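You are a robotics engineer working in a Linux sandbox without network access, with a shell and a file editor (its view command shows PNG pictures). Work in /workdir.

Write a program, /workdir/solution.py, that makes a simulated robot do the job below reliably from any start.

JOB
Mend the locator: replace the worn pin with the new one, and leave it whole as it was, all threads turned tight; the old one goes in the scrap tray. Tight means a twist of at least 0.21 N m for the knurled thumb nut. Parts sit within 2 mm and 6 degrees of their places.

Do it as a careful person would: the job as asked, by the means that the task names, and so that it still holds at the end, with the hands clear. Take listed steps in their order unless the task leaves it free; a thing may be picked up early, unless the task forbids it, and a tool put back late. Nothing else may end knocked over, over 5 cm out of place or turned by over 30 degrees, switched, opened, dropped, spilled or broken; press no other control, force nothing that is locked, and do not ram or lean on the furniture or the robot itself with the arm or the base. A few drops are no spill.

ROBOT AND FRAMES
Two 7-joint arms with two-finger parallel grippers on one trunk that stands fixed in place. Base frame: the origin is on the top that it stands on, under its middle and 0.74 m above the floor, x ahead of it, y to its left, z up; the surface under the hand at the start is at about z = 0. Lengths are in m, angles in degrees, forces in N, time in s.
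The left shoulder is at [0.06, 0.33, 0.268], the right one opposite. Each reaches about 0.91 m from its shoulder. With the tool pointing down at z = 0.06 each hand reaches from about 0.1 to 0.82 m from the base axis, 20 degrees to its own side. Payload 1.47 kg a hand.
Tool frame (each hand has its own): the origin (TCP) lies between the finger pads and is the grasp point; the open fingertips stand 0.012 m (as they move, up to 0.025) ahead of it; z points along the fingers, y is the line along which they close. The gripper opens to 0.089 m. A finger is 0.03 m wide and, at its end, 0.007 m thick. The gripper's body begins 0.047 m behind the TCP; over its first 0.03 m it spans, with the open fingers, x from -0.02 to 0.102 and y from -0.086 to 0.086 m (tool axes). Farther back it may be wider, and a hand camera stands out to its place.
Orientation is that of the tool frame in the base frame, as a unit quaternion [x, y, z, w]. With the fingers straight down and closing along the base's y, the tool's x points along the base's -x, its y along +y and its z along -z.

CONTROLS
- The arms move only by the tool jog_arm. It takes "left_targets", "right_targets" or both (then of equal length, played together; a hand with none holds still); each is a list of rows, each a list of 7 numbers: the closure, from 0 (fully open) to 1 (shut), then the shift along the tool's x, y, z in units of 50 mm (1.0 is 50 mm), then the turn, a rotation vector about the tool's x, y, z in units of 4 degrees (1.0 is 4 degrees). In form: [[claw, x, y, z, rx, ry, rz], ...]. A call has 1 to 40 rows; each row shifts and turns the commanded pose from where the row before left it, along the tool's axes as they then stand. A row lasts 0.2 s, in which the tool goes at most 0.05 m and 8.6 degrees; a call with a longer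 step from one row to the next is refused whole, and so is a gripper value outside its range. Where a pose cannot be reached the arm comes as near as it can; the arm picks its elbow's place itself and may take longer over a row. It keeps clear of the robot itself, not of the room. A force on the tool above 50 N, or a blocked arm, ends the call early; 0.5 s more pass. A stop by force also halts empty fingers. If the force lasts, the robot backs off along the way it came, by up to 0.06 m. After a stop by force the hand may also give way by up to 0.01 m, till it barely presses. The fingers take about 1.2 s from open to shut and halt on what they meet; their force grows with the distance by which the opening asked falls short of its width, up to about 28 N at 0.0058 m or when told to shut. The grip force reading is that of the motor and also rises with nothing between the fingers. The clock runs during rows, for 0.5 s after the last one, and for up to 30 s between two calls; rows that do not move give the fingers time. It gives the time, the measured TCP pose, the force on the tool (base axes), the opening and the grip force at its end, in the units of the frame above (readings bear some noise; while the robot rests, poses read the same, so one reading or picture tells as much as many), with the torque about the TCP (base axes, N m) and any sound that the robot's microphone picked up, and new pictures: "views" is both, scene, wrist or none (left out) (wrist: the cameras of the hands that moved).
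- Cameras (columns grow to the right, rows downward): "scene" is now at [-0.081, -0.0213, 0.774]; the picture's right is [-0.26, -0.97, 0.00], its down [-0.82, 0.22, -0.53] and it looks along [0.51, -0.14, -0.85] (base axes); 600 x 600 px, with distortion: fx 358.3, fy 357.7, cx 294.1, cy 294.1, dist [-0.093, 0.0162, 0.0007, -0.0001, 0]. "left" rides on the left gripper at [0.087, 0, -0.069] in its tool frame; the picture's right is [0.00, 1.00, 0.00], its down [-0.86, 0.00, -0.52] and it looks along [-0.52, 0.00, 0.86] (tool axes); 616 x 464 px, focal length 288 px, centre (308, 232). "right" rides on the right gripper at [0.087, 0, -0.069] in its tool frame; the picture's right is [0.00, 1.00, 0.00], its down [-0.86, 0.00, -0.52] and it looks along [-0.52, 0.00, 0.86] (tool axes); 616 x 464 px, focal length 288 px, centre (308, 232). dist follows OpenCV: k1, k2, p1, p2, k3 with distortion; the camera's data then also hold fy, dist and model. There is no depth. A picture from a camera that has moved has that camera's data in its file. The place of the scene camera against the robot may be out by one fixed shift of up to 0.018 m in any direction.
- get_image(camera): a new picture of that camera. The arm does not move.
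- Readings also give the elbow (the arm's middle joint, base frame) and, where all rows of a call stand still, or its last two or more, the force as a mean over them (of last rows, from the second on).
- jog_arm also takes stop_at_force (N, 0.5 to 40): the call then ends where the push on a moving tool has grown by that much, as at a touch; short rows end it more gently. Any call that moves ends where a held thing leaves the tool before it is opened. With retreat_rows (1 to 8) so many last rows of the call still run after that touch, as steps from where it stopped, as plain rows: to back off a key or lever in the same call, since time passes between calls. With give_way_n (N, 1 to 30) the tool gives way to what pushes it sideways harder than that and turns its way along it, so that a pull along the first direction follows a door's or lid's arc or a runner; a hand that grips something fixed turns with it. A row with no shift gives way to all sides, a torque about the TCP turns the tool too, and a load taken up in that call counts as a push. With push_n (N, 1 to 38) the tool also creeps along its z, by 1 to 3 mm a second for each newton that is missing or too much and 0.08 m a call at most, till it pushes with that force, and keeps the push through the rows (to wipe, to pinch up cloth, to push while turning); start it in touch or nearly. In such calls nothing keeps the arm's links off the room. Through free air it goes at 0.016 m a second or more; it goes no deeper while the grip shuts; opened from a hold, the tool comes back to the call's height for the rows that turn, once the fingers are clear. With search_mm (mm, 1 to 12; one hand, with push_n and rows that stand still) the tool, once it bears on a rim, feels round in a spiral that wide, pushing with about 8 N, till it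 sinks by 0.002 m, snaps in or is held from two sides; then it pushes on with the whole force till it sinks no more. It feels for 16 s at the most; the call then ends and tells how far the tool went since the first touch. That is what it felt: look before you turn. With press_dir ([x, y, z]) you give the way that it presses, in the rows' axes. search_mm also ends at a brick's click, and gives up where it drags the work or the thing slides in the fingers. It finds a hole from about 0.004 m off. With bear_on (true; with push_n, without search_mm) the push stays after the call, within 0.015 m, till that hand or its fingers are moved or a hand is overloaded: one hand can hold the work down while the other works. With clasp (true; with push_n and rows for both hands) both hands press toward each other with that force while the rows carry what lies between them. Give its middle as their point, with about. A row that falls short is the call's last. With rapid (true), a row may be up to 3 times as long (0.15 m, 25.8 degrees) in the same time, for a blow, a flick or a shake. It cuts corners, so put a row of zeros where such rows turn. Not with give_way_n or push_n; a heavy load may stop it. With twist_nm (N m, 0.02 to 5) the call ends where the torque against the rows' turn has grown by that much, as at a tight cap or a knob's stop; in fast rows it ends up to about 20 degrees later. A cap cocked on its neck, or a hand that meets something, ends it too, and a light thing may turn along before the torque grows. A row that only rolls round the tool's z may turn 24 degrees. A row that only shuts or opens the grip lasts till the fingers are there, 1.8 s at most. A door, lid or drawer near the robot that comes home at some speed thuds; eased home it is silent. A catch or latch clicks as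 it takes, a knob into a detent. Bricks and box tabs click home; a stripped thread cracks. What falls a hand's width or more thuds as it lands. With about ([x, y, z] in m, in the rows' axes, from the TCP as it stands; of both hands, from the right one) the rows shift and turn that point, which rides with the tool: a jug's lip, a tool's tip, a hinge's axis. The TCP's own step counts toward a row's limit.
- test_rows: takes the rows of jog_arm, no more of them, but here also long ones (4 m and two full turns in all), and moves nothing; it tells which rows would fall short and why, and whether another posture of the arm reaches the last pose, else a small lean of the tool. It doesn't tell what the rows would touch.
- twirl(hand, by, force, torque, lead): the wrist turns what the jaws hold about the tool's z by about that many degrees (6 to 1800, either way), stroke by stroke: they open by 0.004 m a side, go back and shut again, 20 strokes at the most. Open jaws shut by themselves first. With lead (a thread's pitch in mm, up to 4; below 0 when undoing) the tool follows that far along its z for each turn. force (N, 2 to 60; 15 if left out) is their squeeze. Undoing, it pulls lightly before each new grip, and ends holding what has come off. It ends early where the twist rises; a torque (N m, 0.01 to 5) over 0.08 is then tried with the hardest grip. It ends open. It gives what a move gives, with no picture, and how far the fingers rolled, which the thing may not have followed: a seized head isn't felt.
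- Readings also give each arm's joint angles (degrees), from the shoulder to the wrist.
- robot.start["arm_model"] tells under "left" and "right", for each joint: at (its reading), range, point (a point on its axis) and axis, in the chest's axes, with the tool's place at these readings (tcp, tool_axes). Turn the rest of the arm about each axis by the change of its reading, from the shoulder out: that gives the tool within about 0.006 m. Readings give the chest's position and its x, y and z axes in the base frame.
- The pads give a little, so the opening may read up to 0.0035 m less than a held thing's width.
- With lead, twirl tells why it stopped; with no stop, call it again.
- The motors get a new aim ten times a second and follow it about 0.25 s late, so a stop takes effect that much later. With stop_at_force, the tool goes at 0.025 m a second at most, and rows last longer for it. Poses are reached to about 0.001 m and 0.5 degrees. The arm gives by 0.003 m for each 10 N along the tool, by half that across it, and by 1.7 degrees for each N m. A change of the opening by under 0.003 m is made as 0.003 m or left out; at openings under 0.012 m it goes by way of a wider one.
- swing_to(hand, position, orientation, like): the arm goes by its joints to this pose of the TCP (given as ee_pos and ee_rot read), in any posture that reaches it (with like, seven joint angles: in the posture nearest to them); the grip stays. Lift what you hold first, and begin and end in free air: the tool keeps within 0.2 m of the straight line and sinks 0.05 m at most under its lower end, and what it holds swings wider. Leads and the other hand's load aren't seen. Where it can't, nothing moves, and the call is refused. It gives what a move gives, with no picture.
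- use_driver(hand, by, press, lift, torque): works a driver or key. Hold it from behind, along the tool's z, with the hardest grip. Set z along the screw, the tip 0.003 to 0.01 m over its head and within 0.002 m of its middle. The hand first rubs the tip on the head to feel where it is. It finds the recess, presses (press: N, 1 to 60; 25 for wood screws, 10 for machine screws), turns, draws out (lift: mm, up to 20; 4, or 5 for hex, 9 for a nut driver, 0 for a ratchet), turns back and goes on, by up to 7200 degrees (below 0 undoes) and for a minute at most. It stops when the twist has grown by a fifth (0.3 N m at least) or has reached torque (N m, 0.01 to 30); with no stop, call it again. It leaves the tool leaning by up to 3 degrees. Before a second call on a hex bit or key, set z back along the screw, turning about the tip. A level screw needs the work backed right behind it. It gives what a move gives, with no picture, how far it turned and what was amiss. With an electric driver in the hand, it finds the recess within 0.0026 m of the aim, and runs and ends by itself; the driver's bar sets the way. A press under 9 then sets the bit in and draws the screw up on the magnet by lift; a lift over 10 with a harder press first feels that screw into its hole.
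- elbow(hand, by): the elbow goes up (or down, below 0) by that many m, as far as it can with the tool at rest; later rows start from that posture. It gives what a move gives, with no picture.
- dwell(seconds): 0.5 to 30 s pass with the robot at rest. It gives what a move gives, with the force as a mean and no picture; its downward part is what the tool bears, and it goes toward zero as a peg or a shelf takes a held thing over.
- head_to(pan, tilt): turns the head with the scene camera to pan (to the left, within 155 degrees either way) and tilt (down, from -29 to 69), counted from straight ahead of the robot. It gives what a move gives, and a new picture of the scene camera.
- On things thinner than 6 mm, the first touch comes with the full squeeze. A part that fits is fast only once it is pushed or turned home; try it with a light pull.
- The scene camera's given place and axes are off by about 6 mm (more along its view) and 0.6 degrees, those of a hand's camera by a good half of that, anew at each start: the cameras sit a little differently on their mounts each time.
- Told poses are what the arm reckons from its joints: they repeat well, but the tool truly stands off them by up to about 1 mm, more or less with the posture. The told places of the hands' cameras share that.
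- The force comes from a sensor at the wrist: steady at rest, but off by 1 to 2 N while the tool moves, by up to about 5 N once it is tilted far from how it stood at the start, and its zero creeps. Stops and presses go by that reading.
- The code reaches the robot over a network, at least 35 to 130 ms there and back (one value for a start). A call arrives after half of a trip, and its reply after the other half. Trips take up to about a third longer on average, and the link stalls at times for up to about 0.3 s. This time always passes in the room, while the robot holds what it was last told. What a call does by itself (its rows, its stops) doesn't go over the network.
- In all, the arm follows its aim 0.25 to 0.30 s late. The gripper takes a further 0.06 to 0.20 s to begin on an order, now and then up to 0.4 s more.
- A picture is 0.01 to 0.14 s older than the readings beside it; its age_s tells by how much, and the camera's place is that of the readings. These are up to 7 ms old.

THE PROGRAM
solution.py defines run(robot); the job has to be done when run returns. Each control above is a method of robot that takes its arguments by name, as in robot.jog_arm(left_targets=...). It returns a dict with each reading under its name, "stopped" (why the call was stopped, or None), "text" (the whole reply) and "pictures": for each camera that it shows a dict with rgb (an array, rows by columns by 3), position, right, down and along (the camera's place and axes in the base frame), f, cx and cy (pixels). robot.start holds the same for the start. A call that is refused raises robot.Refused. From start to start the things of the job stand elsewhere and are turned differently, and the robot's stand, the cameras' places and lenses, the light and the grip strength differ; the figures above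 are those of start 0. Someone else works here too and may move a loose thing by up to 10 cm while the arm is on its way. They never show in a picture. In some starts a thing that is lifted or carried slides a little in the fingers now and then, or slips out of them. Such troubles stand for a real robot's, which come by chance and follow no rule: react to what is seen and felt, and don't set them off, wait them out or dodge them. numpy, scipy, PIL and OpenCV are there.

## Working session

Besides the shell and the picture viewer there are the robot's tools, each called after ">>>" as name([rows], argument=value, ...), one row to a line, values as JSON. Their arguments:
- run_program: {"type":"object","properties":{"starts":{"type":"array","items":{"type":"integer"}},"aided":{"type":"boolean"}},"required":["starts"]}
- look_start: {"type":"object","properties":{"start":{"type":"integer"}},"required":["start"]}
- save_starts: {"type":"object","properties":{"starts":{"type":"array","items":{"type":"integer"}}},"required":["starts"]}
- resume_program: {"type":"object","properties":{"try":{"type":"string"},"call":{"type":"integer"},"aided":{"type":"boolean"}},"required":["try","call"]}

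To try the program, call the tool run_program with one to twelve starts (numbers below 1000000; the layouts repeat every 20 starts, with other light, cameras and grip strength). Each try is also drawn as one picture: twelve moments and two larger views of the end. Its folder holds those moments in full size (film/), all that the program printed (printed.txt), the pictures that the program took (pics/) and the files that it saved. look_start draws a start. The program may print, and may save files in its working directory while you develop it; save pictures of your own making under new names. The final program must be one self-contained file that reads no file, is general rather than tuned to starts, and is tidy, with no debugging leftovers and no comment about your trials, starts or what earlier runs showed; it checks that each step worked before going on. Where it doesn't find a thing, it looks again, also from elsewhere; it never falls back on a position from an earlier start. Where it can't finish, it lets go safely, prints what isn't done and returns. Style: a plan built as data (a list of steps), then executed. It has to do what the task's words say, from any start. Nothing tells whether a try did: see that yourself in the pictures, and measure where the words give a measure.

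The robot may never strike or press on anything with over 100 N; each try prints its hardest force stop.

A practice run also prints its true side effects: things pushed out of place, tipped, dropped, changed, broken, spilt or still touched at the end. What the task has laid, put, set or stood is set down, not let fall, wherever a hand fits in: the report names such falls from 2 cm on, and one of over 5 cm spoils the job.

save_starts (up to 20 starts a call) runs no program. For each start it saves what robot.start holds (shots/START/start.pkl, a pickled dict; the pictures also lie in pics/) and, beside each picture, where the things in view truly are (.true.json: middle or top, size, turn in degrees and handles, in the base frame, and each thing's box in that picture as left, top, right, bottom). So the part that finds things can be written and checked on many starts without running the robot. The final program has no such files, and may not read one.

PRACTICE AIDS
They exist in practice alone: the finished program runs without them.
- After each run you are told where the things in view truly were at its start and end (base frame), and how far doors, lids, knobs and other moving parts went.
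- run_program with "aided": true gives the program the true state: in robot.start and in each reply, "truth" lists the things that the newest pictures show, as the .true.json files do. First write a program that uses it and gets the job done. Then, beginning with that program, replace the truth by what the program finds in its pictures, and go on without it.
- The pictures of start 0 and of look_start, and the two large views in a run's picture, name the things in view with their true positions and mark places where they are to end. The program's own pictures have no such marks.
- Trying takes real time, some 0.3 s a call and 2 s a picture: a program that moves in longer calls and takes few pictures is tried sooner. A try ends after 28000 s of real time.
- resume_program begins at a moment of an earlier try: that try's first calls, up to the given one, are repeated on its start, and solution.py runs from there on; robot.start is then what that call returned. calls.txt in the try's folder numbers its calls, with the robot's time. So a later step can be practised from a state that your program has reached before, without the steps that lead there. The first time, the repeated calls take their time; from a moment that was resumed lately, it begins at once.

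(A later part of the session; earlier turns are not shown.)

```bash
cd /workdir/dev; sed -n 1,400p p4_job.py
```

```text
# ---------------------------------------------------------------- the job

SURVEY_STATIONS = [(0.46, 0.36, 180), (0.46, 0.04, 180), (0.30, 0.02, 0), (0.30, 0.36, 0)]   # x, y outward, roll
STUDY_STATIONS = [(0.03, 0, 0.27, -130, 0), (0, 0, 0.205, -130, 0), (0, 0.03, 0.21, -40, 0),   # x, y, z, wrist, tilt
                  (0.04, -0.04, 0.25, -40, 20), (0, 0, 0.205, 50, 0), (0.02, 0.03, 0.23, 110, 0)]
GRASP_TILTS = (0, 15, -15, 30, -30, -45, 45, 60)
TABLE_TILTS = (-33, 63)
STROKE, STROKE_Z, STROKE_OPENING = 280, 0.1655, 0.035
TIGHT, FIRM = 0.21, 0.33


class Job:
    """What is known about the bench, and the skills that the plan is made of."""

    def __init__(self, robot):
        self.robot, self.hands = robot, [Hand(robot, "right"), Hand(robot, "left")]
        self.chart = Chart()
        self.locator = self.tray = self.holder = None
        self.tightened = set()
        self.parts = new_parts()

    # ------------------------------------------------------------ getting about

    def heights(self, without=None):
        """The chart, with the things whose places are known drawn in."""
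        heights = self.chart.carved_heights()
        resting = [part for part in self.parts.values() if part.pose and not part.hand and not part.lost]
        fixed = [(pieces, pose) for pieces, pose in
                 ((FIXTURE, self.locator), ([HOLDER], self.holder), (TRAY.pieces, self.tray)) if pose]
        for pieces, pose in fixed:
            heights[self.chart.footprint(apply(pose, pieces[0]), 0.025)] = 0
        loose = [(part.shape.pieces, part.pose) for part in resting if part is not without]
        for pieces, pose in fixed + [(ROBOT, placed(0, 0, 0))] + loose:
            for piece in pieces:
                points = apply(pose, piece)
                heights = np.maximum(heights, self.chart.footprint(points) * points[:, 2].max())
            if pose is self.tray:
                heights[self.chart.footprint(apply(pose, TRAY_INSIDE))] = TRAY_FLOOR
        return heights

    def cloud(self, hand):
        """Points of the gripper and of what it holds, in the tool frame."""
        points = gripper_cloud(hand.opening)
        if hand.part:
            low, high = hand.part.corners.min(axis=0), hand.part.corners.max(axis=0)
            points = np.r_[points, apply(hand.part.grip, filled(np.array(list(product(*zip(low, high)))), 0.008))]
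        return points

    def route(self, hand, goal):
        """Stances that lead to the goal: up, across over whatever stands between, and down."""
        heights, cloud = ndimage.maximum_filter(self.heights(), 5), self.cloud(hand)
        start, end = np.hstack(hand.stance), np.hstack(goal)
        count = int(max(np.linalg.norm((end - start)[:2]) / 0.035, np.linalg.norm((end - start)[3:]) / 15)) + 2
        stances = [Stance(state[:3], *state[3:]) for state in np.linspace(start, end, count)]
        levels = np.array([stance.at[2] for stance in stances])
        need = levels + [0.015 - self.chart.headroom(heights, cloud, stance) for stance in stances]
        need = np.maximum(ndimage.maximum_filter1d(need, 3), levels)
        need = np.minimum(np.maximum.accumulate(need), np.maximum.accumulate(need[::-1])[::-1]).clip(0, 0.42)
        return [stance._replace(at=at_height(stance.at, z)) for stance, z in zip(stances, need)] + [goal]

    def can_get_to(self, hand, goal):
        """Whether the arm reaches the goal from above; a hand at work is first taken out of the way."""
        if hand.reach(goal.at) > 0.78:
            return False
        self.make_way(hand)
        route = self.route(hand, goal)
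        return hand.can_follow(route[:-2:max(1, len(route) // 8)] + route[-2:])

    def travel(self, hand, goal):
        self.make_way(hand)
        hand.parked = False
        hand.glide(*self.route(hand, goal))

    def hand_for(self, point):
        """The hand that is best placed to work at a point; the one already at work is preferred."""
        return min(self.hands, key=lambda hand: abs(hand.reach(point) - 0.42) + 0.15 * hand.parked)

    def make_way(self, hand):
        for other in self.hands:
            if other is not hand:
                self.park(other)

    def park(self, hand):
        if not hand.parked:
            spot = np.array([0.28, -0.48 * hand.side, 0.36])
            hand.glide(*self.route(hand, Stance(spot, hand.roll_at(spot, -100), 0)))
            hand.parked = True

    def above(self, hand, stance, gap=0.018):
        """The stance, raised until the tool is that far over everything under it."""
        headroom = self.chart.headroom(ndimage.maximum_filter(self.heights(), 5), self.cloud(hand), stance)
        return raised(stance, max(gap - headroom, 0))

    # ------------------------------------------------------------ finding things

    def look(self, hand):
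        view = hand.look()
        self.chart.carve(view)
        return view

    def scan(self, hand):
        """Views of the bench from high up, on this hand's side."""
        for x, y, roll in SURVEY_STATIONS:
            self.travel(hand, Stance(np.array([x, -y * hand.side, 0.38]), roll * hand.side, 0))
            yield self.look(hand)

    def survey(self):
        """Finds the locator and the tray, and lets each hand measure the locator for itself."""
        self.locator = None
        views = [view for hand in self.hands for view in self.scan(hand)]
        rests = [placed(0, 0, 0, yaw) for yaw in range(0, 180, 10)]
        matches = sorted((match for view in views for match in view.spot(NUT_PAIR, rests)), key=lambda m: -m.score)
        if not matches or matches[0].score < 0.6:
            raise Trouble("the locator was not found")
        self.note_locator(matches[0].pose)
        for hand in self.hands[::-1]:
            views += self.study(hand)
        self.chart.clear()
        for view in views:
            self.chart.carve(view)
        self.note_locator(self.hands[0].locator)
        if not self.spot_tray(views):
            raise Trouble("the scrap tray was not found")
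        self.note_new_pin(views)

    def note_locator(self, pose):
        self.locator = pose
        for part in self.parts.values():
            if part.seated:
                part.pose = compose(pose, part.seat)

    def study(self, hand):
        """Looks at the locator from several sides, to measure both it and how the camera sits."""
        views = []
        for x, y, z, wrist, tilt in STUDY_STATIONS:
            roll = hand.roll_at(self.locator.at, wrist)
            self.travel(hand, Stance(at_height(self.locator.at, z) + attitude(roll) @ [x, y, 0], roll, tilt))
            views.append(self.look(hand))
        share, hand.locator = calibrate(views, self.locator)
        if share < 0.65:
            raise Trouble(f"the {hand.name} camera does not see the locator clearly")
        return views

    def spot_tray(self, views):
        """Finds the tray in whichever view shows it best; False if none does."""
        rests = [placed(0, 0, 0, yaw) for yaw in range(0, 180, 15)]
        matches = [(match, view) for view in views for match in view.spot(TRAY, rests)[:1] if match.score > 0.3]
        return any(self.confirm_tray(view, match.pose) for match, view in sorted(matches, key=lambda m: -m[0].score))

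    def confirm_tray(self, view, rough):
        change, share = fit(lambda change: [(view, TRAY, slid(rough, change), [])], [0.02, 0.02, 10], (24, 12, 6, 4))
        if share > 0.5:
            self.tray = slid(rough, change)
        return share > 0.5

    def find_tray(self, hand):
        """Measures the tray anew from where the hand is; looks round for it if it is no longer there."""
        view = self.look(hand)
        if not (self.confirm_tray(view, self.tray) or self.spot_tray([view])
                or any(self.spot_tray([view]) for view in self.scan(hand))):
            raise Trouble("the scrap tray was not found")
        return view

    def note_new_pin(self, views):
        """The new pin stands in its holder where most views agree on it."""
        pin, rest = self.parts["new pin"], placed(0, 0, HOLDER_FLOOR)
        head = Shape("brass", PIN_PIECES[:2])
        matches = [match for view in views for match in view.spot(head, [rest])[:2] if match.score > 0.5]
        agreement = [sum(other.score for other in matches if np.linalg.norm(other.pose.at - match.pose.at) < 0.008)
                     for match in matches]
        pin.lost = not matches or max(agreement) < 2
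        pin.pose = placed(*self.locator.at) if pin.lost else matches[int(np.argmax(agreement))].pose
        self.holder = None if pin.lost else placed(*pin.pose.at[:2], 0)

    def confirm(self, view, part):
        """Measures a part anew near where it is thought to rest; False if it is not there."""
        start, is_round = part.pose, not part.is_bar and abs(part.pose.axes[2, 2]) > 0.8

        def moved(change):
            return nudged(slid(start, change), [0, 0, change[3], 0, 0, 0])

        change, share = fit(lambda change: [(view, part.shape, moved(change), [])],
                            [0.005, 0.005, 0.01 if is_round else 5, 0.001 if part.is_bar else 0.0003], (12, 6, 3, 2))
        if share < part.clarity or view.overlap(part.shape, moved(change)) < 0.6:
            return False
        part.pose = slid(start, change)
        return True

    def sightings(self, view, part):
        """Rough poses in which the part may lie on the table in this view, best first."""
        heights = self.heights(without=part)
        rests = list(part.rests(0.0)) + ([placed(0, 0, HOLDER_FLOOR)] if part.shape is NEW_PIN else [])
        found = []
        for score, pose in view.spot(part.shape, rests):
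            middle = apply(pose, part.hold)
            if (score > 0.45 and self.chart.is_on_table(middle) and self.chart.lookup(heights, middle) < 0.1
                    and all(np.linalg.norm((middle - apply(other, part.hold))[:2]) > 0.02 for other in found)
                    and not self.is_taken_by_twin(part, pose)):
                found.append(pose)
        return found

    def views_for(self, part):
        """Views of ever more of the bench, beginning where the part was last."""
        hand = self.hand_for(part.pose.at)
        for wrist in (-110, 30):
            stance = Stance(at_height(part.pose.at, 0.27), hand.roll_at(part.pose.at, wrist), 0)
            if self.can_get_to(hand, self.above(hand, stance)):
                self.travel(hand, self.above(hand, stance))
                yield self.look(hand)
        for hand in self.hands:
            yield from self.scan(hand)

    def search(self, part):
        """Looks for a part until it is found and measured."""
        part.lost, part.seated, part.bad_grasps, tried = True, False, [], []
        last = apply(part.pose, part.hold)
        if np.linalg.norm((last - self.locator.at)[:2]) < 0.08 and last[2] > POST_TOP:
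            if self.examine(part, at_height(last, POST_TOP)):
                return
        for view in self.views_for(part):
            for rough in self.sightings(view, part)[:2]:
                if all(np.linalg.norm(rough.at - pose.at) > 0.02 for pose in tried):
                    tried.append(rough)
                    if self.examine(part, apply(rough, part.corners).mean(axis=0)):
                        return
        raise Trouble(f"the {part.name} was not found")

    def examine(self, part, point):
        """Looks closely at a place from several sides; True if the part is there, in whichever pose."""
        hand, views = self.hand_for(point), []
        for wrist in sorted((-125, -10, 105), key=lambda wrist: abs(hand.roll_at(point, wrist) - hand.roll)):
            stance = self.above(hand, Stance(point + 0.12 * UP, hand.roll_at(point, wrist), 0))
            if self.can_get_to(hand, stance):
                self.travel(hand, stance)
                views.append(self.look(hand))
        share, pose = measure(views, part, point, self.levels_at(point, part))
        if share < part.clarity or self.is_taken_by_twin(part, pose):
            return False
        end_for_end = part.is_bar and pose.axes[:, 0] @ part.pose.axes[:, 0] < 0 and abs(pose.axes[2, 2]) > 0.8
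        part.pose, part.lost = slid(pose, [0, 0, 180 * end_for_end]), False
        ends = apply(compose(invert(compose(self.locator, part.seat)), pose), [[0, 0, 0], [0, 0, 0.02]])
        part.seated = not part.is_nut and np.abs(ends - [[0, 0, 0], [0, 0, 0.02]]).max() < 0.002
        if part.shape is NEW_PIN and lean_of(pose) < 10 and abs(pose.at[2] - HOLDER_FLOOR) < 0.002:
            self.holder = placed(*pose.at[:2], 0)
        return True

    def is_taken_by_twin(self, part, pose):
        """Whether the other nut is known to be at this place."""
        return any(np.linalg.norm(apply(other.pose, other.hold) - apply(pose, part.hold)) < 0.02
                   for other in self.parts.values()
                   if other is not part and other.shape is part.shape and not other.hand and not other.lost)

    def levels_at(self, point, part):
        """The heights of what a part at this place may rest on."""
        heights = self.heights(without=part)
        levels = {0.0, *heights[np.linalg.norm(self.chart.cells - point[:2], axis=-1) < 0.03].round(3)}
        if point[2] >= POST_TOP:
            levels |= {part.seat.at[2], STUD_TOP}
        if part.shape is NEW_PIN:
            levels.add(HOLDER_FLOOR)
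        return sorted(level for level in levels if level <= STUD_TOP)

    # ------------------------------------------------------------ taking and leaving

    def resting_tilts(self, part, grip):
        """The tilts in which a part so gripped can be left: (quarter turns from how it is wanted, tilt).

        The worn pin is wanted lying; it is laid down at a slope, foot first.
        """
        up = grip.axes[:, 2]
        upright = np.degrees(np.arctan2(up[0], -up[2]))
        turns = ((0, 70), (0, -70), (1, 0)) if part.shape is WORN_PIN else ((0, 0), (1, 90), (1, -90), (2, 180))
        least = -50 if part.shape is NEW_PIN else -22 if part.shape is WORN_PIN else TABLE_TILTS[0]
        tilts = [(lack, wrap(upright + by)) for lack, by in turns]
        return sorted((pair for pair in tilts if least <= pair[1] <= TABLE_TILTS[1]), key=lambda p: (p[0], abs(p[1])))

    def grasps(self, part):
        """Hands and stances that can take the part without touching anything else, best first."""
        pose, heights, options = part.pose, self.heights(without=part), []
        cloud, tip = gripper_cloud(part.width, part.width + 0.02), fingertip(part.width)
        hold, standing = apply(pose, part.hold), abs(pose.axes[2, 2]) > 0.8
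        across = heading(pose.axes[:, 1]) if part.is_bar else heading(pose.axes[:, 2]) + 90
        period = 180 if part.is_bar or not standing else 15
        for hand, tilt in product(self.hands, GRASP_TILTS):
            for order, roll in enumerate(hand.rolls_like(90 - across if period == 180 else 0, hold, period)):
                stance = Stance(hold - (tip - part.depth) * attitude(roll, tilt)[:, 2], roll, tilt)
                short = max(0.0019 - self.chart.headroom(heights, cloud, stance), 0)
                stance = raised(stance, short)
                drop = part.depth * np.cos(np.radians(tilt)) + 0.015 * abs(np.sin(np.radians(tilt))) - short
                endings = self.resting_tilts(part, compose(invert(pose_of(stance)), pose))
                if drop < 0.003 or not endings or hand.reach(hold) > 0.76:
                    continue
                if any(name == hand.name and abs(r - roll) < 40 and t == tilt for name, r, t in part.bad_grasps):
                    continue
                tight = self.chart.headroom(ndimage.maximum_filter(heights, 5), GRIPPER_BODY, stance) < 0.005
                cost = (200 * endings[0][0] + max(abs(endings[0][1]), abs(tilt)) + 3000 * short + 10 * tight
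                        + order * period / 30 + 15 * (part.is_bar and self.is_back_to_front(part, hand, roll))
                        + 20 * (hand.side < 0) + 400 * max(abs(hand.reach(hold) - 0.44) - 0.16, 0))
                options.append((cost, hand, stance))
        return [(hand, stance) for _, hand, stance in sorted(options, key=lambda option: option[0])]

    def is_back_to_front(self, part, hand, roll):
        """Whether a bar so taken needs the more awkward roll to go on the locator the way round that it was."""
        easy = hand.rolls_like(-heading(self.locator.axes[:, 0]), self.locator.at, 180)[0]
        return abs(wrap(roll + heading(part.pose.axes[:, 0]) - heading(self.locator.axes[:, 0]) - easy)) > 90

    def approach(self, part):
        """Brings an open hand over the part; gives the hand and the stance in which to take it."""
        for _ in range(4):
            if part.lost:
                self.search(part)
            hand, stance = next((grasp for grasp in self.grasps(part)[:25] if self.can_get_to(*grasp)), (None, None))
            if not hand:
                part.lost, part.bad_grasps = not part.seated, []
                raise Trouble(f"no hand can get at the {part.name}")
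            hand.open_to(part.width + 0.02)
            self.travel(hand, self.above(hand, stance))
            before = part.pose
            if part.seated:
                part.pose = compose(hand.locator, part.seat)
            elif not self.confirm(self.look(hand), part):
                part.lost = True
                continue
            change = compose(part.pose, invert(before))
            return hand, Stance(apply(change, stance.at), stance.roll - heading(change.axes[:, 0]), stance.tilt)
        raise Trouble(f"the {part.name} is not where it seemed to be")

    def take(self, part):
        """Grips a part and lifts it clear."""
        hand, stance = self.approach(part)
        hand.settle(stance._replace(at=at_height(stance.at, hand.aim.at[2])), 0.0008)
        if hand.feel(stance.at[2] - hand.aim.at[2], 5, 0.005) and hand.pose.at[2] > stance.at[2] + 0.003:
            part.bad_grasps.append((hand.name, stance.roll, stance.tilt))
            raise Trouble(f"the fingers met something on their way to the {part.name}")
        hand.settle(stance, 0.0008)
        hand.open_to(0)
        if abs(hand.opening - part.width + 0.001) > 0.004:
            part.lost = True
            raise Trouble(f"the fingers did not close on the {part.name}")
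        self.note_grip(hand, part, part.pose)
        lift = self.above(hand, hand.stance).at[2] - hand.aim.at[2]
        if hand.feel(lift, 20, 0.005):
            raise Trouble(f"the {part.name} sticks")
        part.seated = False
        self.check_grip(part)

    def note_grip(self, hand, part, pose):
        """Works out how a part that stood at this pose lies in the jaws that have just shut on it."""
        grip = compose(invert(hand.pose), pose)
        if part.is_bar:
            across = grip.axes[:, 1] * np.sign(grip.axes[1, 1])
            squaring = np.degrees(np.cross(across, [0, 1, 0]))
        else:
            squaring = np.degrees(np.cross(grip.axes[:, 2], grip.axes[:, 2] * [1, 0, 1]))
        part.grip = nudged(grip, [0, -apply(grip, part.hold)[1], 0, *squaring], part.hold)
        part.hand, hand.part, part.bad_grasps = hand, part, []
        if not part.is_bar and not part.seated:
            part.grip, _ = held_pose(self.look(hand), part, fresh=True)

    def check_grip(self, part):
        """Makes sure that the part is still held, and measures how it has slid; False if that is not seen well."""
        if part.hand.opening < part.width - 0.006:
            raise Trouble(f"the {part.name} slipped out of the fingers")
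        grip, share = held_pose(self.look(part.hand), part)
        if share > part.clarity:
            part.grip = grip
        return share > part.clarity

    def insist_on_grip(self, part):
        if not self.check_grip(part):
            self.set_down(part)
            raise Trouble(f"the {part.name} did not sit properly in the fingers")

    def stance_for(self, part, point, roll, tilt):
        """The stance that brings the held part's foot over the point, and its lowest edge to the point's height."""
        pose = compose(Pose(attitude(roll, tilt), np.zeros(3)), part.grip)
        return Stance(point - at_height(pose.at, apply(pose, part.corners)[:, 2].min()), roll, tilt)

    def foot(self, part):
        """The height of the held part's lowest edge."""
        return apply(compose(part.hand.pose, part.grip), part.corners)[:, 2].min()

    def let_go(self, part):
        hand = part.hand
        part.pose, part.hand, hand.part = compose(hand.pose, part.grip), None, None
        hand.open_to(part.width + (0.007 if part.is_nut and part.seated else 0.016))
        hand.glide(self.above(hand, hand.stance), step=0.015)

    def free_spots(self, part):
        """Places on the table with room for the part and the hand, best first."""
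        hand, heights, cells = part.hand, self.heights(), self.chart.cells
        room = ndimage.distance_transform_edt(heights < 0.002) * Chart.CELL - np.abs(part.corners[:, :2]).max()
        space = ndimage.distance_transform_edt(heights < 0.06) * Chart.CELL
        brink = ndimage.distance_transform_edt(~self.chart.beside_table()) * Chart.CELL
        score = (2 * np.minimum(space, 0.21) + 3 * np.minimum(room, 0.06) + 1.5 * np.minimum(brink, 0.12)
                 - 0.25 * np.linalg.norm(cells - self.locator.at[:2], axis=-1)
                 - 3 * np.maximum(np.abs(hand.reach(cells) - 0.44) - 0.12, 0))
        score[room < 0.015] = -np.inf
```

```bash
cd /workdir/dev; sed -n '401,$p' p4_job.py
```

```text
        for _ in range(12):
            best = np.unravel_index(score.argmax(), score.shape)
            if np.isfinite(score[best]):
                yield np.r_[cells[best], 0]
            score[np.linalg.norm(cells - cells[best], axis=-1) < 0.04] = -np.inf

    def landing(self, part, stances):
        """The first of the stances for leaving the part that is clear and in reach."""
        heights = ndimage.maximum_filter(self.heights(), 3)
        for stance in stances:
            if (self.chart.headroom(heights, GRIPPER_BODY, stance) > 0.002
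                    and self.can_get_to(part.hand, raised(stance, 0.003))):
                return stance
        raise Trouble(f"there is no place to leave the {part.name}")

    def lower(self, part, level):
        """Lowers the held part until it or the fingers touch, and lets go."""
        self.check_grip(part)
        part.hand.feel(level - 0.012 - self.foot(part), 3)
        if self.foot(part) > level + 0.014:
            raise Trouble(f"something is in the way under the {part.name}")
        self.let_go(part)
        part.pose = laid(part, part.pose, level)

    def set_down(self, part):
        """Leaves the held part on a free place of the table, as near to upright as the grip allows."""
        hand = part.hand
        tilts = [tilt for _, tilt in self.resting_tilts(part, part.grip) if tilt >= TABLE_TILTS[0]] + [0]
        stance = self.landing(part, (
            self.stance_for(part, point, roll, tilts[0]) for point in self.free_spots(part)
            for roll in sorted(hand.rolls_like(hand.roll, point, 45), key=lambda roll: abs(roll - hand.roll))))
        self.travel(hand, raised(stance, 0.015))
        self.lower(part, 0.0)
        part.lost = not self.confirm(self.look(hand), part)

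    def fetch(self, part):
        """Ends with the part held so that it can be fitted; rights it on the table if need be."""
        for _ in range(5):
            if not part.hand:
                self.take(part)
            lack, tilt = (self.resting_tilts(part, part.grip) + [(1, 0)])[0]
            centred = abs(apply(part.grip, part.hold)[0]) < 0.002 and abs(tilt) < 3
            if lack == 0 and (part.is_pin or centred or part.is_bar and abs(tilt) < 6):
                return tilt
            self.set_down(part)
        raise Trouble(f"the {part.name} could not be taken squarely")

    # ------------------------------------------------------------ nuts

    def grip_nut(self, nut, wrist):
        """Grips a nut on its stud; gives the hand, and the twist that its wrist read with the jaws still open."""
        hand = self.hand_for(self.locator.at)
        axis = apply(hand.locator, nut.seat.at)
        stance = Stance(at_height(axis, STROKE_Z), hand.roll_at(axis, wrist), 0)
        hand.open_to(STROKE_OPENING)
        if np.linalg.norm(hand.aim.at - stance.at) > 0.01:
            self.travel(hand, raised(stance, 0.045)._replace(roll=hand.roll_at(axis, -60)))
            hand.twist(stance.roll - hand.roll)
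            hand.settle(raised(stance, 0.025))
            if hand.feel(-0.025, 5):
                raise Trouble(f"the fingers met something on their way to the {nut.name}")
        else:
            hand.twist(stance.roll - hand.roll)
        hand.settle(stance, 0.0008)
        idle = hand.reading("torque")[2]
        hand.open_to(0)
        if abs(hand.opening - nut.width + 0.001) > 0.004:
            raise Trouble(f"the fingers did not close on the {nut.name}")
        return hand, idle

    def comes_off(self, hand, level):
        """Pulls lightly on the gripped nut, which the tool holds at about this level."""
        hand.glide(raised(hand.stance, level + 0.003 - hand.aim.at[2]), step=0.002)
        return hand.pose.at[2] > level + 0.0018

    def unscrew(self, nut):
        """Turns a nut off its stud, and ends holding it."""
        for _ in range(14):
            hand, _ = self.grip_nut(nut, STROKE / 2)
            level = hand.pose.at[2] + PITCH * STROKE / 360
            if hand.twist(-STROKE, -PITCH * STROKE / 360):
                raise Trouble(f"the {nut.name} does not turn")
            if self.comes_off(hand, level):
                axis = apply(hand.locator, nut.seat.at)
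                self.note_grip(hand, nut, placed(*axis[:2], THREAD_START + hand.pose.at[2] - level))
                nut.seated = False
                hand.glide(raised(hand.stance, 0.012), step=0.004)
                hand.twist(hand.roll_at(axis, -70) - hand.roll)
                hand.glide(self.above(hand, hand.stance))
                self.check_grip(nut)
                return
        raise Trouble(f"the {nut.name} does not come off")

    def start_nut(self, nut):
        """Sets a held nut on its stud and turns until the thread has caught."""
        hand = nut.hand
        axis = apply(hand.locator, nut.seat.at)
        roll = hand.roll_at(axis, -STROKE / 2)
        self.travel(hand, self.above(hand, self.stance_for(nut, at_height(axis, STUD_TOP), roll, 0)))
        for attempt in range(3):
            self.insist_on_grip(nut)
            hand.settle(self.stance_for(nut, at_height(axis, STUD_TOP + 0.003), roll, 0))
            hand.feel(THREAD_START - 0.008 - self.foot(nut), 2.5, 0.002)
            if attempt or self.foot(nut) > STUD_TOP - 0.001:
                hand.grope()
            level = hand.pose.at[2] - PITCH * STROKE / 360
            hand.glide(raised(hand.stance, -0.001))
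            hand.twist(STROKE, PITCH * STROKE / 360, twist_nm=0.15)
            if not self.comes_off(hand, level):
                nut.pose, nut.seated, nut.hand, hand.part = compose(self.locator, nut.seat), True, None, None
                return hand.open_to(STROKE_OPENING)
            hand.glide(raised(hand.stance, 0.015), step=0.005)
            hand.twist(roll - hand.roll)
        self.set_down(nut)
        raise Trouble(f"the {nut.name} does not catch on its thread")

    def run_down(self, nut):
        """Turns a nut down its stud, stroke by stroke, until the twist rises."""
        for _ in range(14):
            hand, _ = self.grip_nut(nut, -STROKE / 2)
            if hand.twist(STROKE, PITCH * STROKE / 360, twist_nm=0.1):
                return
        raise Trouble(f"the {nut.name} does not draw tight")

    def tighten(self, nut):
        """Turns a nut on in small steps until the wrist, at rest, feels a firm twist; less will do if the jaws slip."""
        (hand, idle), twist = self.grip_nut(nut, -70), 0.0
        for wanted in [FIRM] * 22 + [TIGHT + 0.05] * 14:
            hand.twist(5 if twist < 0.12 else 3)
            twist = hand.reading("torque")[2] - idle
            if twist >= wanted:
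                break
        hand.open_to(STROKE_OPENING)
        hand.glide(raised(hand.stance, 0.045), step=0.015)
        if twist < wanted:
            raise Trouble(f"the {nut.name} is not tight")
        if self.rise(hand, nut) > 0.002:
            self.unscrew(nut)
            raise Trouble(f"the {nut.name} jammed before it was down")

    # ------------------------------------------------------------ steps

    def take_off(self, name):
        """Takes a part off the locator and leaves it on the table."""
        part = self.parts[name]
        if part.lost:
            self.search(part)
        if part.seated and part.is_nut:
            self.unscrew(part)
        elif not part.hand and (part.seated or part.pose.at[2] > 0.05):
            self.take(part)
        if part.hand:
            self.set_down(part)

    def scrap(self, name):
        """Lays a pin in the scrap tray."""
        pin = self.parts[name]
        if pin.lost:
            self.search(pin)
        if pin.hand or not self.in_tray(pin):
            tilt = self.fetch(pin)
            self.hover_over_tray(pin, tilt)
            self.lower(pin, TRAY_FLOOR)
        self.check_scrap(pin)

    def hover_over_tray(self, pin, tilt):
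        """Brings the middle of the held pin over that of the tray, along the tray if there is room for the hand."""
        hand = pin.hand
        for _ in range(4):
            tray = self.tray
            rolls = [roll for askew in (0, 30, -30, 60, -60, 90)
                     for roll in hand.rolls_like(askew - heading(tray.axes[:, 0]), tray.at, 180)]
            halves = [attitude(roll, tilt) @ pin.grip.axes[:, 2] * [0.045, 0.045, 0] for roll in rolls]
            stance = self.landing(pin, (self.stance_for(pin, at_height(tray.at, TRAY_FLOOR) - half, roll, tilt)
                                        for roll, half in zip(rolls, halves)))
            self.travel(hand, self.above(hand, stance, 0.04))
            hover = hand.aim
            self.find_tray(hand)
            if hand.aim is hover and np.abs(apply(self.tray, TRAY_INSIDE) - apply(tray, TRAY_INSIDE)).max() < 0.005:
                return
        raise Trouble("the scrap tray is not where it seemed to be")

    def in_tray(self, pin):
        ends = apply(invert(self.tray), apply(pin.pose, [[0, 0, 0], [0, 0, 0.09]]))
        return np.all(np.abs(ends) < [0.075, 0.06, 0.045])

    def check_scrap(self, pin):
        """Makes sure that a dark patch of the pin's size shows on the tray's floor."""
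        hand = self.hand_for(self.tray.at)
        for wrist in (-70, -140, 20):
            stance = Stance(at_height(self.tray.at, 0.16), hand.roll_at(self.tray.at, wrist), 0)
            self.travel(hand, self.above(hand, stance))
            view = self.find_tray(hand)
            pin.pose = compose(self.tray, Pose(turn("y", 90), np.array([-0.045, 0, 0.014])))
            if 0.04 < view.share_of("dark", Shape("dark", [TRAY_INSIDE]), self.tray) < 0.2:
                return
        pin.lost = True
        raise Trouble(f"the {pin.name} is not seen in the tray")

    def put_on(self, name):
        """Fits the pin, the plate or the block."""
        part = self.parts[name]
        if part.lost:
            self.search(part)
        if not part.seated:
            stance = self.hover_over_seat(part, self.fetch(part))
            self.insist_on_grip(part)
            tilt = self.resting_tilts(part, part.grip)[0][1]
            rim = at_height(compose(part.hand.locator, part.seat).at, PIN_TOP if part.is_bar else POST_TOP)
            part.hand.settle(self.stance_for(part, rim + 0.003 * UP, stance.roll, tilt))
            self.slide_home(part)
            part.seated = True
            self.let_go(part)
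            part.pose = compose(self.locator, part.seat)
        self.check_seat(part)

    def hover_over_seat(self, part, tilt):
        """Brings a held part over the locator, a bar the way round that it was if the arm allows."""
        hand = part.hand
        seat = compose(hand.locator, part.seat)
        if part.is_bar:
            length = attitude(0, tilt) @ part.grip.axes[:, 0]
            rolls = [roll for half in (0, 180) for roll in
                     hand.rolls_like(half + heading(length) - heading(seat.axes[:, 0]), seat.at, 360)]
        else:
            rolls = hand.rolls_like(-heading(seat.axes[:, 0]), seat.at, 180 if abs(tilt) < 6 else 30)
        stance = self.landing(part, (self.stance_for(part, seat.at + 0.002 * UP, roll, tilt) for roll in rolls))
        self.travel(hand, self.above(hand, stance, 0.012))
        return stance

    def slide_home(self, part):
        """Eases the held part down to its seat, groping for the way wherever it catches."""
        hand, level = part.hand, part.seat.at[2]
        hand.feel(level - 0.003 - self.foot(part), 4)
        for _ in range(3):
            if self.foot(part) > level + 0.0018:
                hand.grope()
        if self.foot(part) > level + 0.0018:
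            raise Trouble(f"the {part.name} does not go right down")

    def screw_on(self, name):
        """Screws a nut on and tightens it; one that has been tightened before is only tried again."""
        nut = self.parts[name]
        if not nut.seated:
            self.fetch(nut)
            self.start_nut(nut)
        if nut not in self.tightened:
            self.run_down(nut)
        self.tightened.discard(nut)
        self.tighten(nut)
        self.tightened.add(nut)

    def rise(self, hand, part):
        """How far a part on the locator stands over its seat; looks again from other sides if it is not seen well."""
        seat = compose(hand.locator, part.seat)
        others = [(other.shape, compose(hand.locator, other.seat)) for other in self.parts.values()
                  if other.seated and other is not part]
        rises = []
        for wrist in (None, -120, -20, 80):
            if wrist or np.linalg.norm((hand.aim.at - seat.at)[:2]) > 0.05:
                self.travel(hand, Stance(at_height(seat.at, 0.21), hand.roll_at(seat.at, wrist or -70), 0))
            rise, share = seated_rise(self.look(hand), part, seat, others)
            if share > 0.4:
                if abs(rise) < 0.002:
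                    return rise
                rises.append(rise)
        if not rises:
            raise Trouble(f"the {part.name} is not seen on the locator")
        return np.median(rises)

    def check_seat(self, part):
        if abs(self.rise(self.hand_for(self.locator.at), part)) > 0.002:
            raise Trouble(f"the {part.name} does not sit down in its place")

    def withdraw(self):
        for hand in self.hands:
            self.park(hand)

    def give_up(self):
        """Leaves on the table whatever is still held, and takes the hands clear."""
        self.recover()
        self.empty_hands()
        self.withdraw()

    def recover(self):
        """After trouble: notes what has been lost, and gets the hands clear."""
        for hand in self.hands:
            part = hand.part
            if part and hand.opening < part.width - 0.006:
                part.pose, part.hand, hand.part = compose(hand.pose, part.grip), None, None
                part.lost, part.seated = True, False
            if not hand.parked:
                if not hand.part and hand.closure > 0.9:
                    hand.open_to(hand.opening + 0.008)
                hand.feel(self.above(hand, hand.stance).at[2] - hand.aim.at[2], 20)

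    def empty_hands(self):
        for hand in self.hands:
            if hand.part:
                self.set_down(hand.part)
```

```bash
cd /workdir; cat dev/hooks.py dev/drops.py; cat dev/log.sh dev/ev.sh dev/resume.sh; ls runs | tail -12; ls runs/024_start137 | head -30
```

```text
# ======== DEV HOOKS
import json as _json, sys as _sys, time as _time
np.set_printoptions(precision=4, suppress=True, linewidth=200)
_f=lambda v,k=1:'('+' '.join(f'{x:.{k}f}' for x in v)+')'
_T=[0]; _TR={}
def _log(*a):
    with open('moves.txt','a') as o: print(f'[{_T[0]:.0f}]',*a,file=o)
def _who(k=3):
    fr=_sys._getframe(2); out=[]
    while fr and len(out)<k:
        n=fr.f_code.co_name
        if n=='carry_out': break
        if n not in ('jog','follow','glide','look','<lambda>','<genexpr>') and n[0]!='_': out.append(n)
        fr=fr.f_back
    return '<'.join(out)
def _jog(s,rows,_j=Hand.jog,**kw):
    st='EXC'
    try:
        st=_j(s,rows,**kw); return st
    finally:
        r=s.reply; n=s.name; _T[0]=r['time']
        _log(f"{_who()} {n[0]} {_f(s.pose.at*1000)} r{wrap(90-heading(s.pose.axes[:,1])):.1f} t{np.degrees(np.arctan2(s.pose.axes[2,0],-s.pose.axes[2,2])):.1f} F{_f(r[n+'_force'])} T{r[n+'_torque'][2]:.2f} w{s.opening*1000:.1f} q{_f(r[n+'_joint angles'],0)} {str(r['stopped'] or '')[:32]} {' '.join(l[:80] for l in r['text'].splitlines() if 'sound' in l or 'heard' in l)}")
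Hand.jog=_jog
_n=[0]
def _look(s):
    r=s.robot.get_image(camera=s.name); p=r['pictures'][s.name]; _n[0]+=1
    v=View(s.camera,p,s.pose.at,s.opening); v.number=_n[0]; v.truth=r.get('truth')
    cv2.imwrite(f'v{_n[0]:03d}.png',np.ascontiguousarray(p['rgb'][...,::-1]))
    held=s.part and dict(name=s.part.name,axes=s.part.grip.axes.tolist(),at=s.part.grip.at.tolist())
    with open('views.jsonl','a') as o:
        print(_json.dumps(dict(n=_n[0],who=_who(),hand=s.name,time=_T[0],at=list(s.pose.at),opening=s.opening,mount=list(s.camera.mount),held=held,loc=s.locator and [*s.locator.at,heading(s.locator.axes[:,0])],pic={k:(np.asarray(x).tolist()) for k,x in p.items() if k!='rgb'},truth=r.get('truth'))),file=o)
    _log(f"VIEW {_n[0]} {_who()}")
    return v
Hand.look=_look
def _can(s,st,_c=Hand.can_follow):
    ok=_c(s,st)
    if not ok: _log('CANNOT',s.name,_f(np.hstack(st[-1]),3),_who())
    return ok
Hand.can_follow=_can
def _err(view,part,pose):
    key={'brass':'pin' if part.is_pin else 'nut','blue':'plate','dark':'worn','grey':'block'}[part.shape.colour]
    if key=='pin': key='new pin'
    c=apply(pose,[0,0,part.corners[:,2].max()/2]); ts=[t for t in (view.truth or []) if key in t['name']]
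    if not ts: return ''
    t=min(ts,key=lambda t:np.linalg.norm(t['centre']-c))
    return f"ERR{_f((c-t['centre'])*1000)} yaw{wrap(heading(pose.axes[:,0])-t['yaw'],180):.1f} ttilt{t.get('tilt')}"
_ps=lambda p:f"{_f(p.at*1000)} yaw{heading(p.axes[:,0]):.1f} up{_f(p.axes[:,2],2)}"
def held_pose(view,part,_h=held_pose,**k):
    g,sh=_h(view,part,**k); u=g.axes[:,2]
    _log(f"HELD {part.name} {sh:.2f} d{_f((apply(g,part.hold)-apply(part.grip,part.hold))*1000)} hold{_f(apply(g,part.hold)*1000)} lean{np.degrees(np.arctan2(u[0],-u[2])):.1f}",_err(view,part,compose(view.tool,g)))
    return g,sh
def _confirm(s,view,part,_c=Job.confirm):
    b=part.pose; ok=_c(s,view,part); _log(f"CONFIRM {part.name} {ok} ov{view.overlap(part.shape,part.pose):.2f} sh{_SH[0]:.2f} d{_f((part.pose.at-b.at)*1000)} {_ps(part.pose)}",_err(view,part,part.pose)); return ok
Job.confirm=_confirm
_SH=[0]
def fit(*a,_fit=fit,**k):
    r=_fit(*a,**k); _SH[0]=r[1]; return r
def seated_rise(view,part,seat,others,_s=seated_rise):
    r=_s(view,part,seat,others); _log(f"SEAT {part.name} rise{r[0]*1000:.1f} sh{r[1]:.2f}",_err(view,part,seat)); return r
def calibrate(views,rough,_c=calibrate):
    r=_c(views,rough); _log('CAL',f'{r.score:.2f}',_ps(r.pose),_f(views[0].camera.mount*[1,1,1,1e3,1e3,1e3],2)); return r
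def measure(views,part,point,levels,_m=measure):
    r=_m(views,part,point,levels); _log('MEASURE',part.name,_f(point*1000),_f(np.array(levels)*1000,0),r.pose and f'{r.score:.2f} {_ps(r.pose)} {_err(views[-1],part,r.pose)}'); return r
def _tray(s,view,rough,_c=Job.confirm_tray):
    ok=_c(s,view,rough); _log('TRAY',ok,f'{_SH[0]:.2f}',s.tray and _ps(s.tray)); return ok
Job.confirm_tray=_tray
def carry_out(job,step,_c=carry_out):
    if step not in PLAN: return _c(job,step)
    if PLAN.index(step)<_FROM[0]: return True
    _log('=====',step.aim,'calls',_CALLS[0]); _dump(job,PLAN.index(step)); ok=_c(job,step)
    cv2.imwrite(f'chart{PLAN.index(step):02d}.png',cv2.applyColorMap((job.heights()/.28*255).clip(0,255).astype(np.uint8),cv2.COLORMAP_JET)[::-1,::-1].copy())
    return ok
def _init(s,m,_i=Trouble.__init__): _i(s,m); _log('TROUBLE',m)
Trouble.__init__=_init
import pickle as _pk, zlib as _z, base64 as _b
_FROM=[0]; _CALLS=[0]; _STATE=[None]
class _R:
    def __init__(s,r): s._r=r; s.start=r.start; s.Refused=r.Refused
    def __getattr__(s,n):
        f=getattr(s._r,n)
        def g(**k): _CALLS[0]+=1; return f(**k)
        return g
_P=lambda p:p and tuple(p); _U=lambda p:p and Pose(*p)
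def _dump(j,k):
    st=dict(k=k,calls=_CALLS[0],unseen=j.chart.unseen,poses=[_P(p) for p in (j.locator,j.tray,j.holder)],
      hands=[(h.reply|{'pictures':None},h.shoulder,h.camera.mount,h.camera.table,_P(h.locator),h.parked,h.closure,h.roll,h.tilt,_P(h.aim)) for h in j.hands],
      parts={n:(_P(p.pose),p.seated,p.lost) for n,p in j.parts.items()})
    open(f'state{k:02d}.b64','wb').write(_b.b64encode(_z.compress(_pk.dumps(st))))
def _jinit(j,robot,_i=Job.__init__):
    st=_STATE[0] and _pk.loads(_z.decompress(_b.b64decode(_STATE[0])))
    robot=_R(robot)
    if st:
        robot.start={**st['hands'][0][0],'arm_model':{n:{'point':[[.06,y,0]]} for n,y in (('right',-.33),('left',.33))}}
    _i(j,robot)
    if st:
        _FROM[0]=st['k']; _CALLS[0]=st['calls']; j.chart.unseen=st['unseen']; j.locator,j.tray,j.holder=map(_U,st['poses'])
        for h,v in zip(j.hands,st['hands']):
            h.reply,h.shoulder,h.camera.mount,h.camera.table,l,h.parked,h.closure,h.roll,h.tilt,a=v; h.locator=_U(l); h.aim=_U(a)
        for n,(p,se,lo) in st['parts'].items(): q=j.parts[n]; q.pose=_U(p); q.seated=se; q.lost=lo
Job.__init__=_jinit

# ======== DEV: induced drops
_RNG=[None]; _EP={'part':None,'n':0,'at':None,'drops':0}
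def _djog(s,rows,_j=Hand.jog,**kw):
    if _RNG[0] is None: _RNG[0]=np.random.default_rng(int(np.asarray(s.robot.start['pictures']['scene']['rgb']).sum()) if s.robot.start.get('pictures') else 1)
    if not s.part:
        if not s.parked and _EP['part'] and not _EP['part'].hand: _EP['part']=None
        return _j(s,rows,**kw)
    if _EP['part'] is not s.part:
        _EP.update(part=s.part,n=0,at=_RNG[0].integers(3,38) if _RNG[0].random()<(.42 if _EP['drops']<4 else 0) else None)
    if 'push_n' in kw or 'twist_nm' in kw or not any(np.abs(r[1:4]).max()>.03 for r in map(np.array,rows)): return _j(s,rows,**kw)
    k=None if _EP['at'] is None else _EP['at']-_EP['n']; _EP['n']+=len(rows)
    if k is None or k>=len(rows): return _j(s,rows,**kw)
    _EP['at']=None; _EP['drops']+=1; c=1-(s.part.width+.008)/FULL_OPENING
    rows=[list(r) for r in rows[:k+4]]
    for r in rows[k:]: r[0]=c
    _j(s,rows); _j(s,[[c,0,0,0,0,0,0]]*3); _j(s,[[1.,0,0,0,0,0,0]]); s.adopt_pose()
    _log('DROPPED',s.part.name,_f(s.pose.at*1000,0),_who(4)); raise Trouble(f'(induced) drop of {s.part.name}')
Hand.jog=_djog
#!/bin/bash
# log.sh RUN FROM_PATTERN N [q]: compact log
if [ "$4" = q ]; then f='cat'; else f="sed s/.q(.*)//"; fi
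awk "/$2/,0" /workdir/runs/$1/moves.txt | grep -v "^\[[0-9]*\] settle<" | $f | cut -c1-190 | head -${3:-40}
#!/bin/bash
# ev.sh RUN FROM N: events only
awk "/$2/,0" /workdir/runs/$1/moves.txt | grep -E "=====|TROUBLE|DROPPED|CANNOT|HELD|CONFIRM|SEAT|MEASURE|TRAY|heard|find_middle.*XX" | sed 's/ q(.*)//; s/np.float64//g' | cut -c1-170 | head -${3:-40}
#!/bin/bash
# resume.sh RUN STEP : builds solution.py that goes on from that step; prints the call number
cd /workdir; f=runs/$1/state$(printf %02d $2).b64
echo "_STATE[0]='$(cat $f)'" > /tmp/state.py; dev/build.sh "/tmp/state.py $3"
python -c "
import pickle,zlib,base64;print('call',pickle.loads(zlib.decompress(base64.b64decode(open('$f').read())))['calls'])"
021_start133
021_start134
022_start124
023_start134
024_start135
024_start136
024_start137
024_start138
024_start139
024_start140
024_start141
024_start145
calls.txt
chart00.png
chart01.png
chart02.png
chart03.png
chart04.png
chart05.png
film
film.png
moves.txt
pics
printed.txt
solution.py
state00.b64
state01.b64
state02.b64
state03.b64
state04.b64
state05.b64
v001.png
v002.png
v003.png
v004.png
v005.png
v006.png
v007.png
v008.png
v009.png
v010.png
v011.png
```

```bash
cd /workdir; for s in 137 138 141 145; do echo == $s; grep -n -i "fell short\|was stopped\|force stop" runs/024_start$s/printed.txt | head; done; cat dev/off.py; cat dev/rep.py; cat /tmp/t8.py
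```

```text
== 137
11:lay the worn pin in the scrap tray: the right arm was stopped (stopped in row 16 (right hand): the force on the tool passed its limit at 66 N (the readings are from after the stop); the commanded pose is now the measured one)
12:lay the worn pin in the scrap tray: the right arm was stopped (stopped in row 16 (right hand): the force on the tool passed its limit at 75 N (the readings are from after the stop); the commanded pose is now the measured one)
13:let go safely: the right arm fell short of its aim
== 138
7:screw on the second nut: the left arm fell short of its aim
== 141
11:fit the rest block: the left arm fell short of its aim
== 145
2:take off the second nut: the right arm fell short of its aim
# offline helpers: loads the parts and recorded views
import json,glob,os,sys,time
import numpy as np,cv2
np.set_printoptions(precision=2,suppress=True,linewidth=200)
_src=''.join(open(f).read() for f in sorted(glob.glob('/workdir/dev/p[0-9]_*.py')))
exec(compile(_src,'parts','exec'))
def load(run,only=None,usemount=False):
    cams={'left':Camera(),'right':Camera()}; out={}; first=set()
    for l in open(f'/workdir/runs/{run}/views.jsonl'):
        v=json.loads(l)
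        if only is not None and v['n'] not in only and v['hand'] in first: continue
        first.add(v['hand'])
        p=dict(v['pic']); p['rgb']=cv2.imread(f'/workdir/runs/{run}/v{v["n"]:03d}.png')[...,::-1]
        c=cams[v['hand']]
        if usemount and v['mount']: c.mount=np.array(v['mount'])
        w=View(c,p,np.array(v['at']),v['opening']); w.meta=v; out[v['n']]=w
    return out
def truth(w,name): return [t for t in w.meta['truth'] or [] if t['name']==name]
def show(w,items=(),fingers=True,classes=False):
    im=np.ascontiguousarray(w.rgb[...,::-1].astype(np.uint8))
    if classes:
        im=np.full_like(im,200)
        for k,c in dict(green=(60,140,60),brass=(0,220,255),blue=(255,80,0),red=(0,0,255),dark=(0,0,0),grey=(90,60,90)).items(): im[w.masks[k]]=c
    if fingers: cv2.drawContours(im,cv2.findContours(w.hidden.astype(np.uint8),cv2.RETR_LIST,cv2.CHAIN_APPROX_NONE)[0],-1,(255,0,255),1)
    for sh,po in items:
        pts,_=w.outline(sh,po)
        for q in np.round(w.project(apply(po,pts))).astype(int):
            if 0<=q[0]<616 and 0<=q[1]<464: im[q[1],q[0]]=(255,255,255)
    return im
def grid(ims,cols,scale=1,out='/tmp/m.png'):
    ims=[cv2.resize(i,None,fx=scale,fy=scale,interpolation=cv2.INTER_AREA if scale<1 else cv2.INTER_NEAREST) for i in ims]
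    while len(ims)%cols: ims.append(ims[0]*0)
    cv2.imwrite(out,np.vstack([np.hstack(ims[i:i+cols]) for i in range(0,len(ims),cols)]))
def mkpart(name): return new_parts()[name]
def heldpart(w):
    h=w.meta['held']; p=mkpart(h['name']); p.grip=Pose(np.array(h['axes']),np.array(h['at'])); return p
def metas(run): return [json.loads(l) for l in open(f'/workdir/runs/{run}/views.jsonl')]
def rep(f,a,b):
    f='/workdir/dev/'+f; s=open(f).read(); assert s.count(a)==1,(f,s.count(a),a[:60]); open(f,'w').write(s.replace(a,b))
def between(f,a,b,new):
    f='/workdir/dev/'+f; s=open(f).read(); assert s.count(a)==1,(f,s.count(a),a[:60]); i=s.index(a); j=s.index(b,i+1) if b else len(s); open(f,'w').write(s[:i]+new+s[j:])
exec(open('/workdir/dev/off.py').read())
for run in ('021_start122','021_start126','016_start103'):
    ms=metas(run); ns=[m['n'] for m in ms if m['who'].startswith('examine')]
    names={'021_start122':['second nut','keeper plate'],'021_start126':['new pin'],'016_start103':['rest block']}[run]
    for k,name in enumerate(names):
        g=ns[3*k:3*k+3]; V=load(run,g,True); vs=[V[n] for n in g]; part=mkpart(name); t0=time.time()
        pt=np.array(vs[0].meta['at'])
        r=measure(vs,part,pt,[0,.014,.03,.104] if 'plate' in name else [0.0,.008]); key=name.split()[1]
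        t=min([t for t in vs[0].meta['truth'] if key in t['name']],key=lambda t:np.linalg.norm(np.array(t['centre'])-pt))
        print(run,name,'%.2f'%r.score,(apply(r.pose,[0,0,part.corners[:,2].max()/2])-t['centre'])*1000,'lean %.1f'%lean_of(r.pose),t['tilt'],'%.1fs'%(time.time()-t0))
```

```bash
cd /workdir; grep -n -B7 -A2 "was stopped\|fell short" runs/024_start137/moves.txt | cut -c1-230 | head -50; for s in 138 141 145; do echo == $s; grep -B4 -A1 "fell short" runs/024_start$s/moves.txt | cut -c1-220; done
```

```text
1280-[3194] VIEW 450 examine<search<scrap
1281-[3194] MEASURE worn pin (580.0 -291.1 10.0) (0) None
1282-[3204] travel<scan<views_for r (298.7 -20.5 381.7) r0.1 t-0.0 F(-0.7 1.6 -0.9) T-0.01 w8.0 q(-16 69 132 102 -55 123 -76)  
1283-[3204] VIEW 451 scan<views_for<search
1284-[3208] travel<examine<search r (679.5 -242.4 325.2) r47.0 t-0.1 F(-1.2 1.6 -1.2) T0.00 w8.0 q(-20 67 110 47 -86 120 -101)  
1285-[3208] VIEW 452 examine<search<scrap
1286-[3212] travel<examine<search r (670.8 -229.2 324.6) r135.8 t1.3 F(-1.2 0.2 0.1) T-0.04 w8.0 q(-25 70 113 59 -87 118 -6) stopped in row 16 (right hand):  
1287:[3212] TROUBLE the right arm was stopped (stopped in row 16 (right hand): the force on the tool passed its limit at 66 N (the readings are from after the stop); the commanded pose is now the measured one)
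1288-[3213] open_to<recover r (670.5 -229.7 322.9) r137.0 t1.0 F(-1.5 1.3 -0.7) T0.05 w16.0 q(-24 69 113 57 -86 119 -6)  
1289-[3214] feel<recover r (669.5 -227.7 322.8) r135.8 t1.5 F(-7.1 1.5 -2.1) T0.41 w16.0 q(-23 70 113 54 -85 119 -7)  
1290-[3219] travel<views_for<search r (374.2 -155.7 273.6) r43.1 t1.4 F(-0.7 1.4 -1.0) T-0.01 w16.0 q(-40 93 133 123 -64 126 -46)  
1291-[3219] VIEW 453 views_for<search<scrap
1292-[3223] travel<examine<search r (678.4 -231.0 321.0) r46.9 t1.4 F(-1.2 1.0 -0.7) T-0.02 w16.0 q(-17 71 118 45 -94 123 -101)  
1293-[3223] VIEW 454 examine<search<scrap
1294-[3227] travel<examine<search r (668.7 -213.6 321.4) r134.5 t1.4 F(-1.1 2.0 0.4) T-0.05 w16.0 q(-22 73 119 58 -93 122 -6) stopped in row 16 (right hand):  
1295:[3227] TROUBLE the right arm was stopped (stopped in row 16 (right hand): the force on the tool passed its limit at 75 N (the readings are from after the stop); the commanded pose is now the measured one)
1296-[3228] feel<recover<give_up r (667.6 -215.7 320.1) r136.0 t1.2 F(-5.4 2.3 -2.8) T0.40 w16.0 q(-20 73 120 53 -92 123 -6)  
1297-[3231] park<withdraw<give_up r (271.2 -469.4 363.6) r116.8 t0.2 F(-0.9 1.5 -0.8) T-0.01 w16.0 q(-79 96 159 118 -43 150 -0)  
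1298:[3231] TROUBLE the right arm fell short of its aim
1299-[3232] feel<recover r (271.2 -469.1 364.0) r116.7 t0.5 F(-1.0 1.5 -0.9) T-0.02 w16.0 q(-81 96 159 119 -44 149 -2)  
1300-[3233] feel<recover<give_up r (271.2 -469.1 363.9) r116.8 t0.6 F(-0.9 1.3 -1.1) T-0.02 w16.0 q(-81 96 159 119 -44 149 -2)  
== 138
[1240] travel<examine<search l (386.4 64.2 176.3) r114.3 t0.2 F(-0.7 0.8 0.2) T0.00 w31.6 q(123 63 -105 126 59 85 60)  
[1240] VIEW 161 examine<search<approach
[1240] MEASURE second nut (390.2 66.3 14.0) (0 14 30) None
[1250] travel<scan<views_for l (304.6 341.8 369.9) r-11.1 t0.2 F(-0.7 0.5 0.1) T0.01 w31.6 q(170 44 -175 130 3 94 -176)  
[1250] TROUBLE the left arm fell short of its aim
[1251] feel<recover l (304.4 341.0 369.9) r-11.6 t0.1 F(-0.8 0.8 0.2) T0.01 w31.6 q(170 44 -175 130 3 94 -175)  
== 141
[2888] travel<examine<search l (392.8 114.1 179.6) r-23.2 t-0.1 F(0.9 0.9 -0.5) T0.01 w31.6 q(52 -11 -18 137 -4 54 -120)  
[2888] VIEW 423 examine<search<put_on
[2888] MEASURE rest block (392.8 115.3 58.0) (0 14 30) None
[2900] travel<examine<search l (435.3 750.1 126.4) r-103.5 t0.1 F(1.0 0.6 -0.6) T0.01 w31.6 q(-6 34 -51 102 31 59 -145)  
[2900] TROUBLE the left arm fell short of its aim
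[2901] feel<recover<give_up l (435.4 749.8 126.2) r-103.5 t0.1 F(0.9 0.7 -0.7) T0.01 w31.6 q(-6 34 -51 102 31 59 -145)  
== 145
[337] DROPPED second nut (368 -166 25) feel<lower<set_down<take_off
[337] TROUBLE (induced) drop of second nut
[339] feel<recover r (363.4 -168.0 30.6) r50.1 t-0.1 F(-0.5 0.6 -0.2) T0.00 w25.5 q(-1 2 29 155 -2 24 -100)  
[340] travel<set_down<take_off r (358.6 -170.8 28.3) r50.1 t-0.7 F(0.1 0.4 -0.5) T0.01 w25.5 q(-1 1 29 156 -3 23 -99)  
[340] TROUBLE the right arm fell short of its aim
[341] feel<recover r (358.5 -169.6 43.5) r50.1 t-0.7 F(-0.2 -0.1 -0.1) T0.00 w25.5 q(-0 -2 29 156 1 26 -102)  
```

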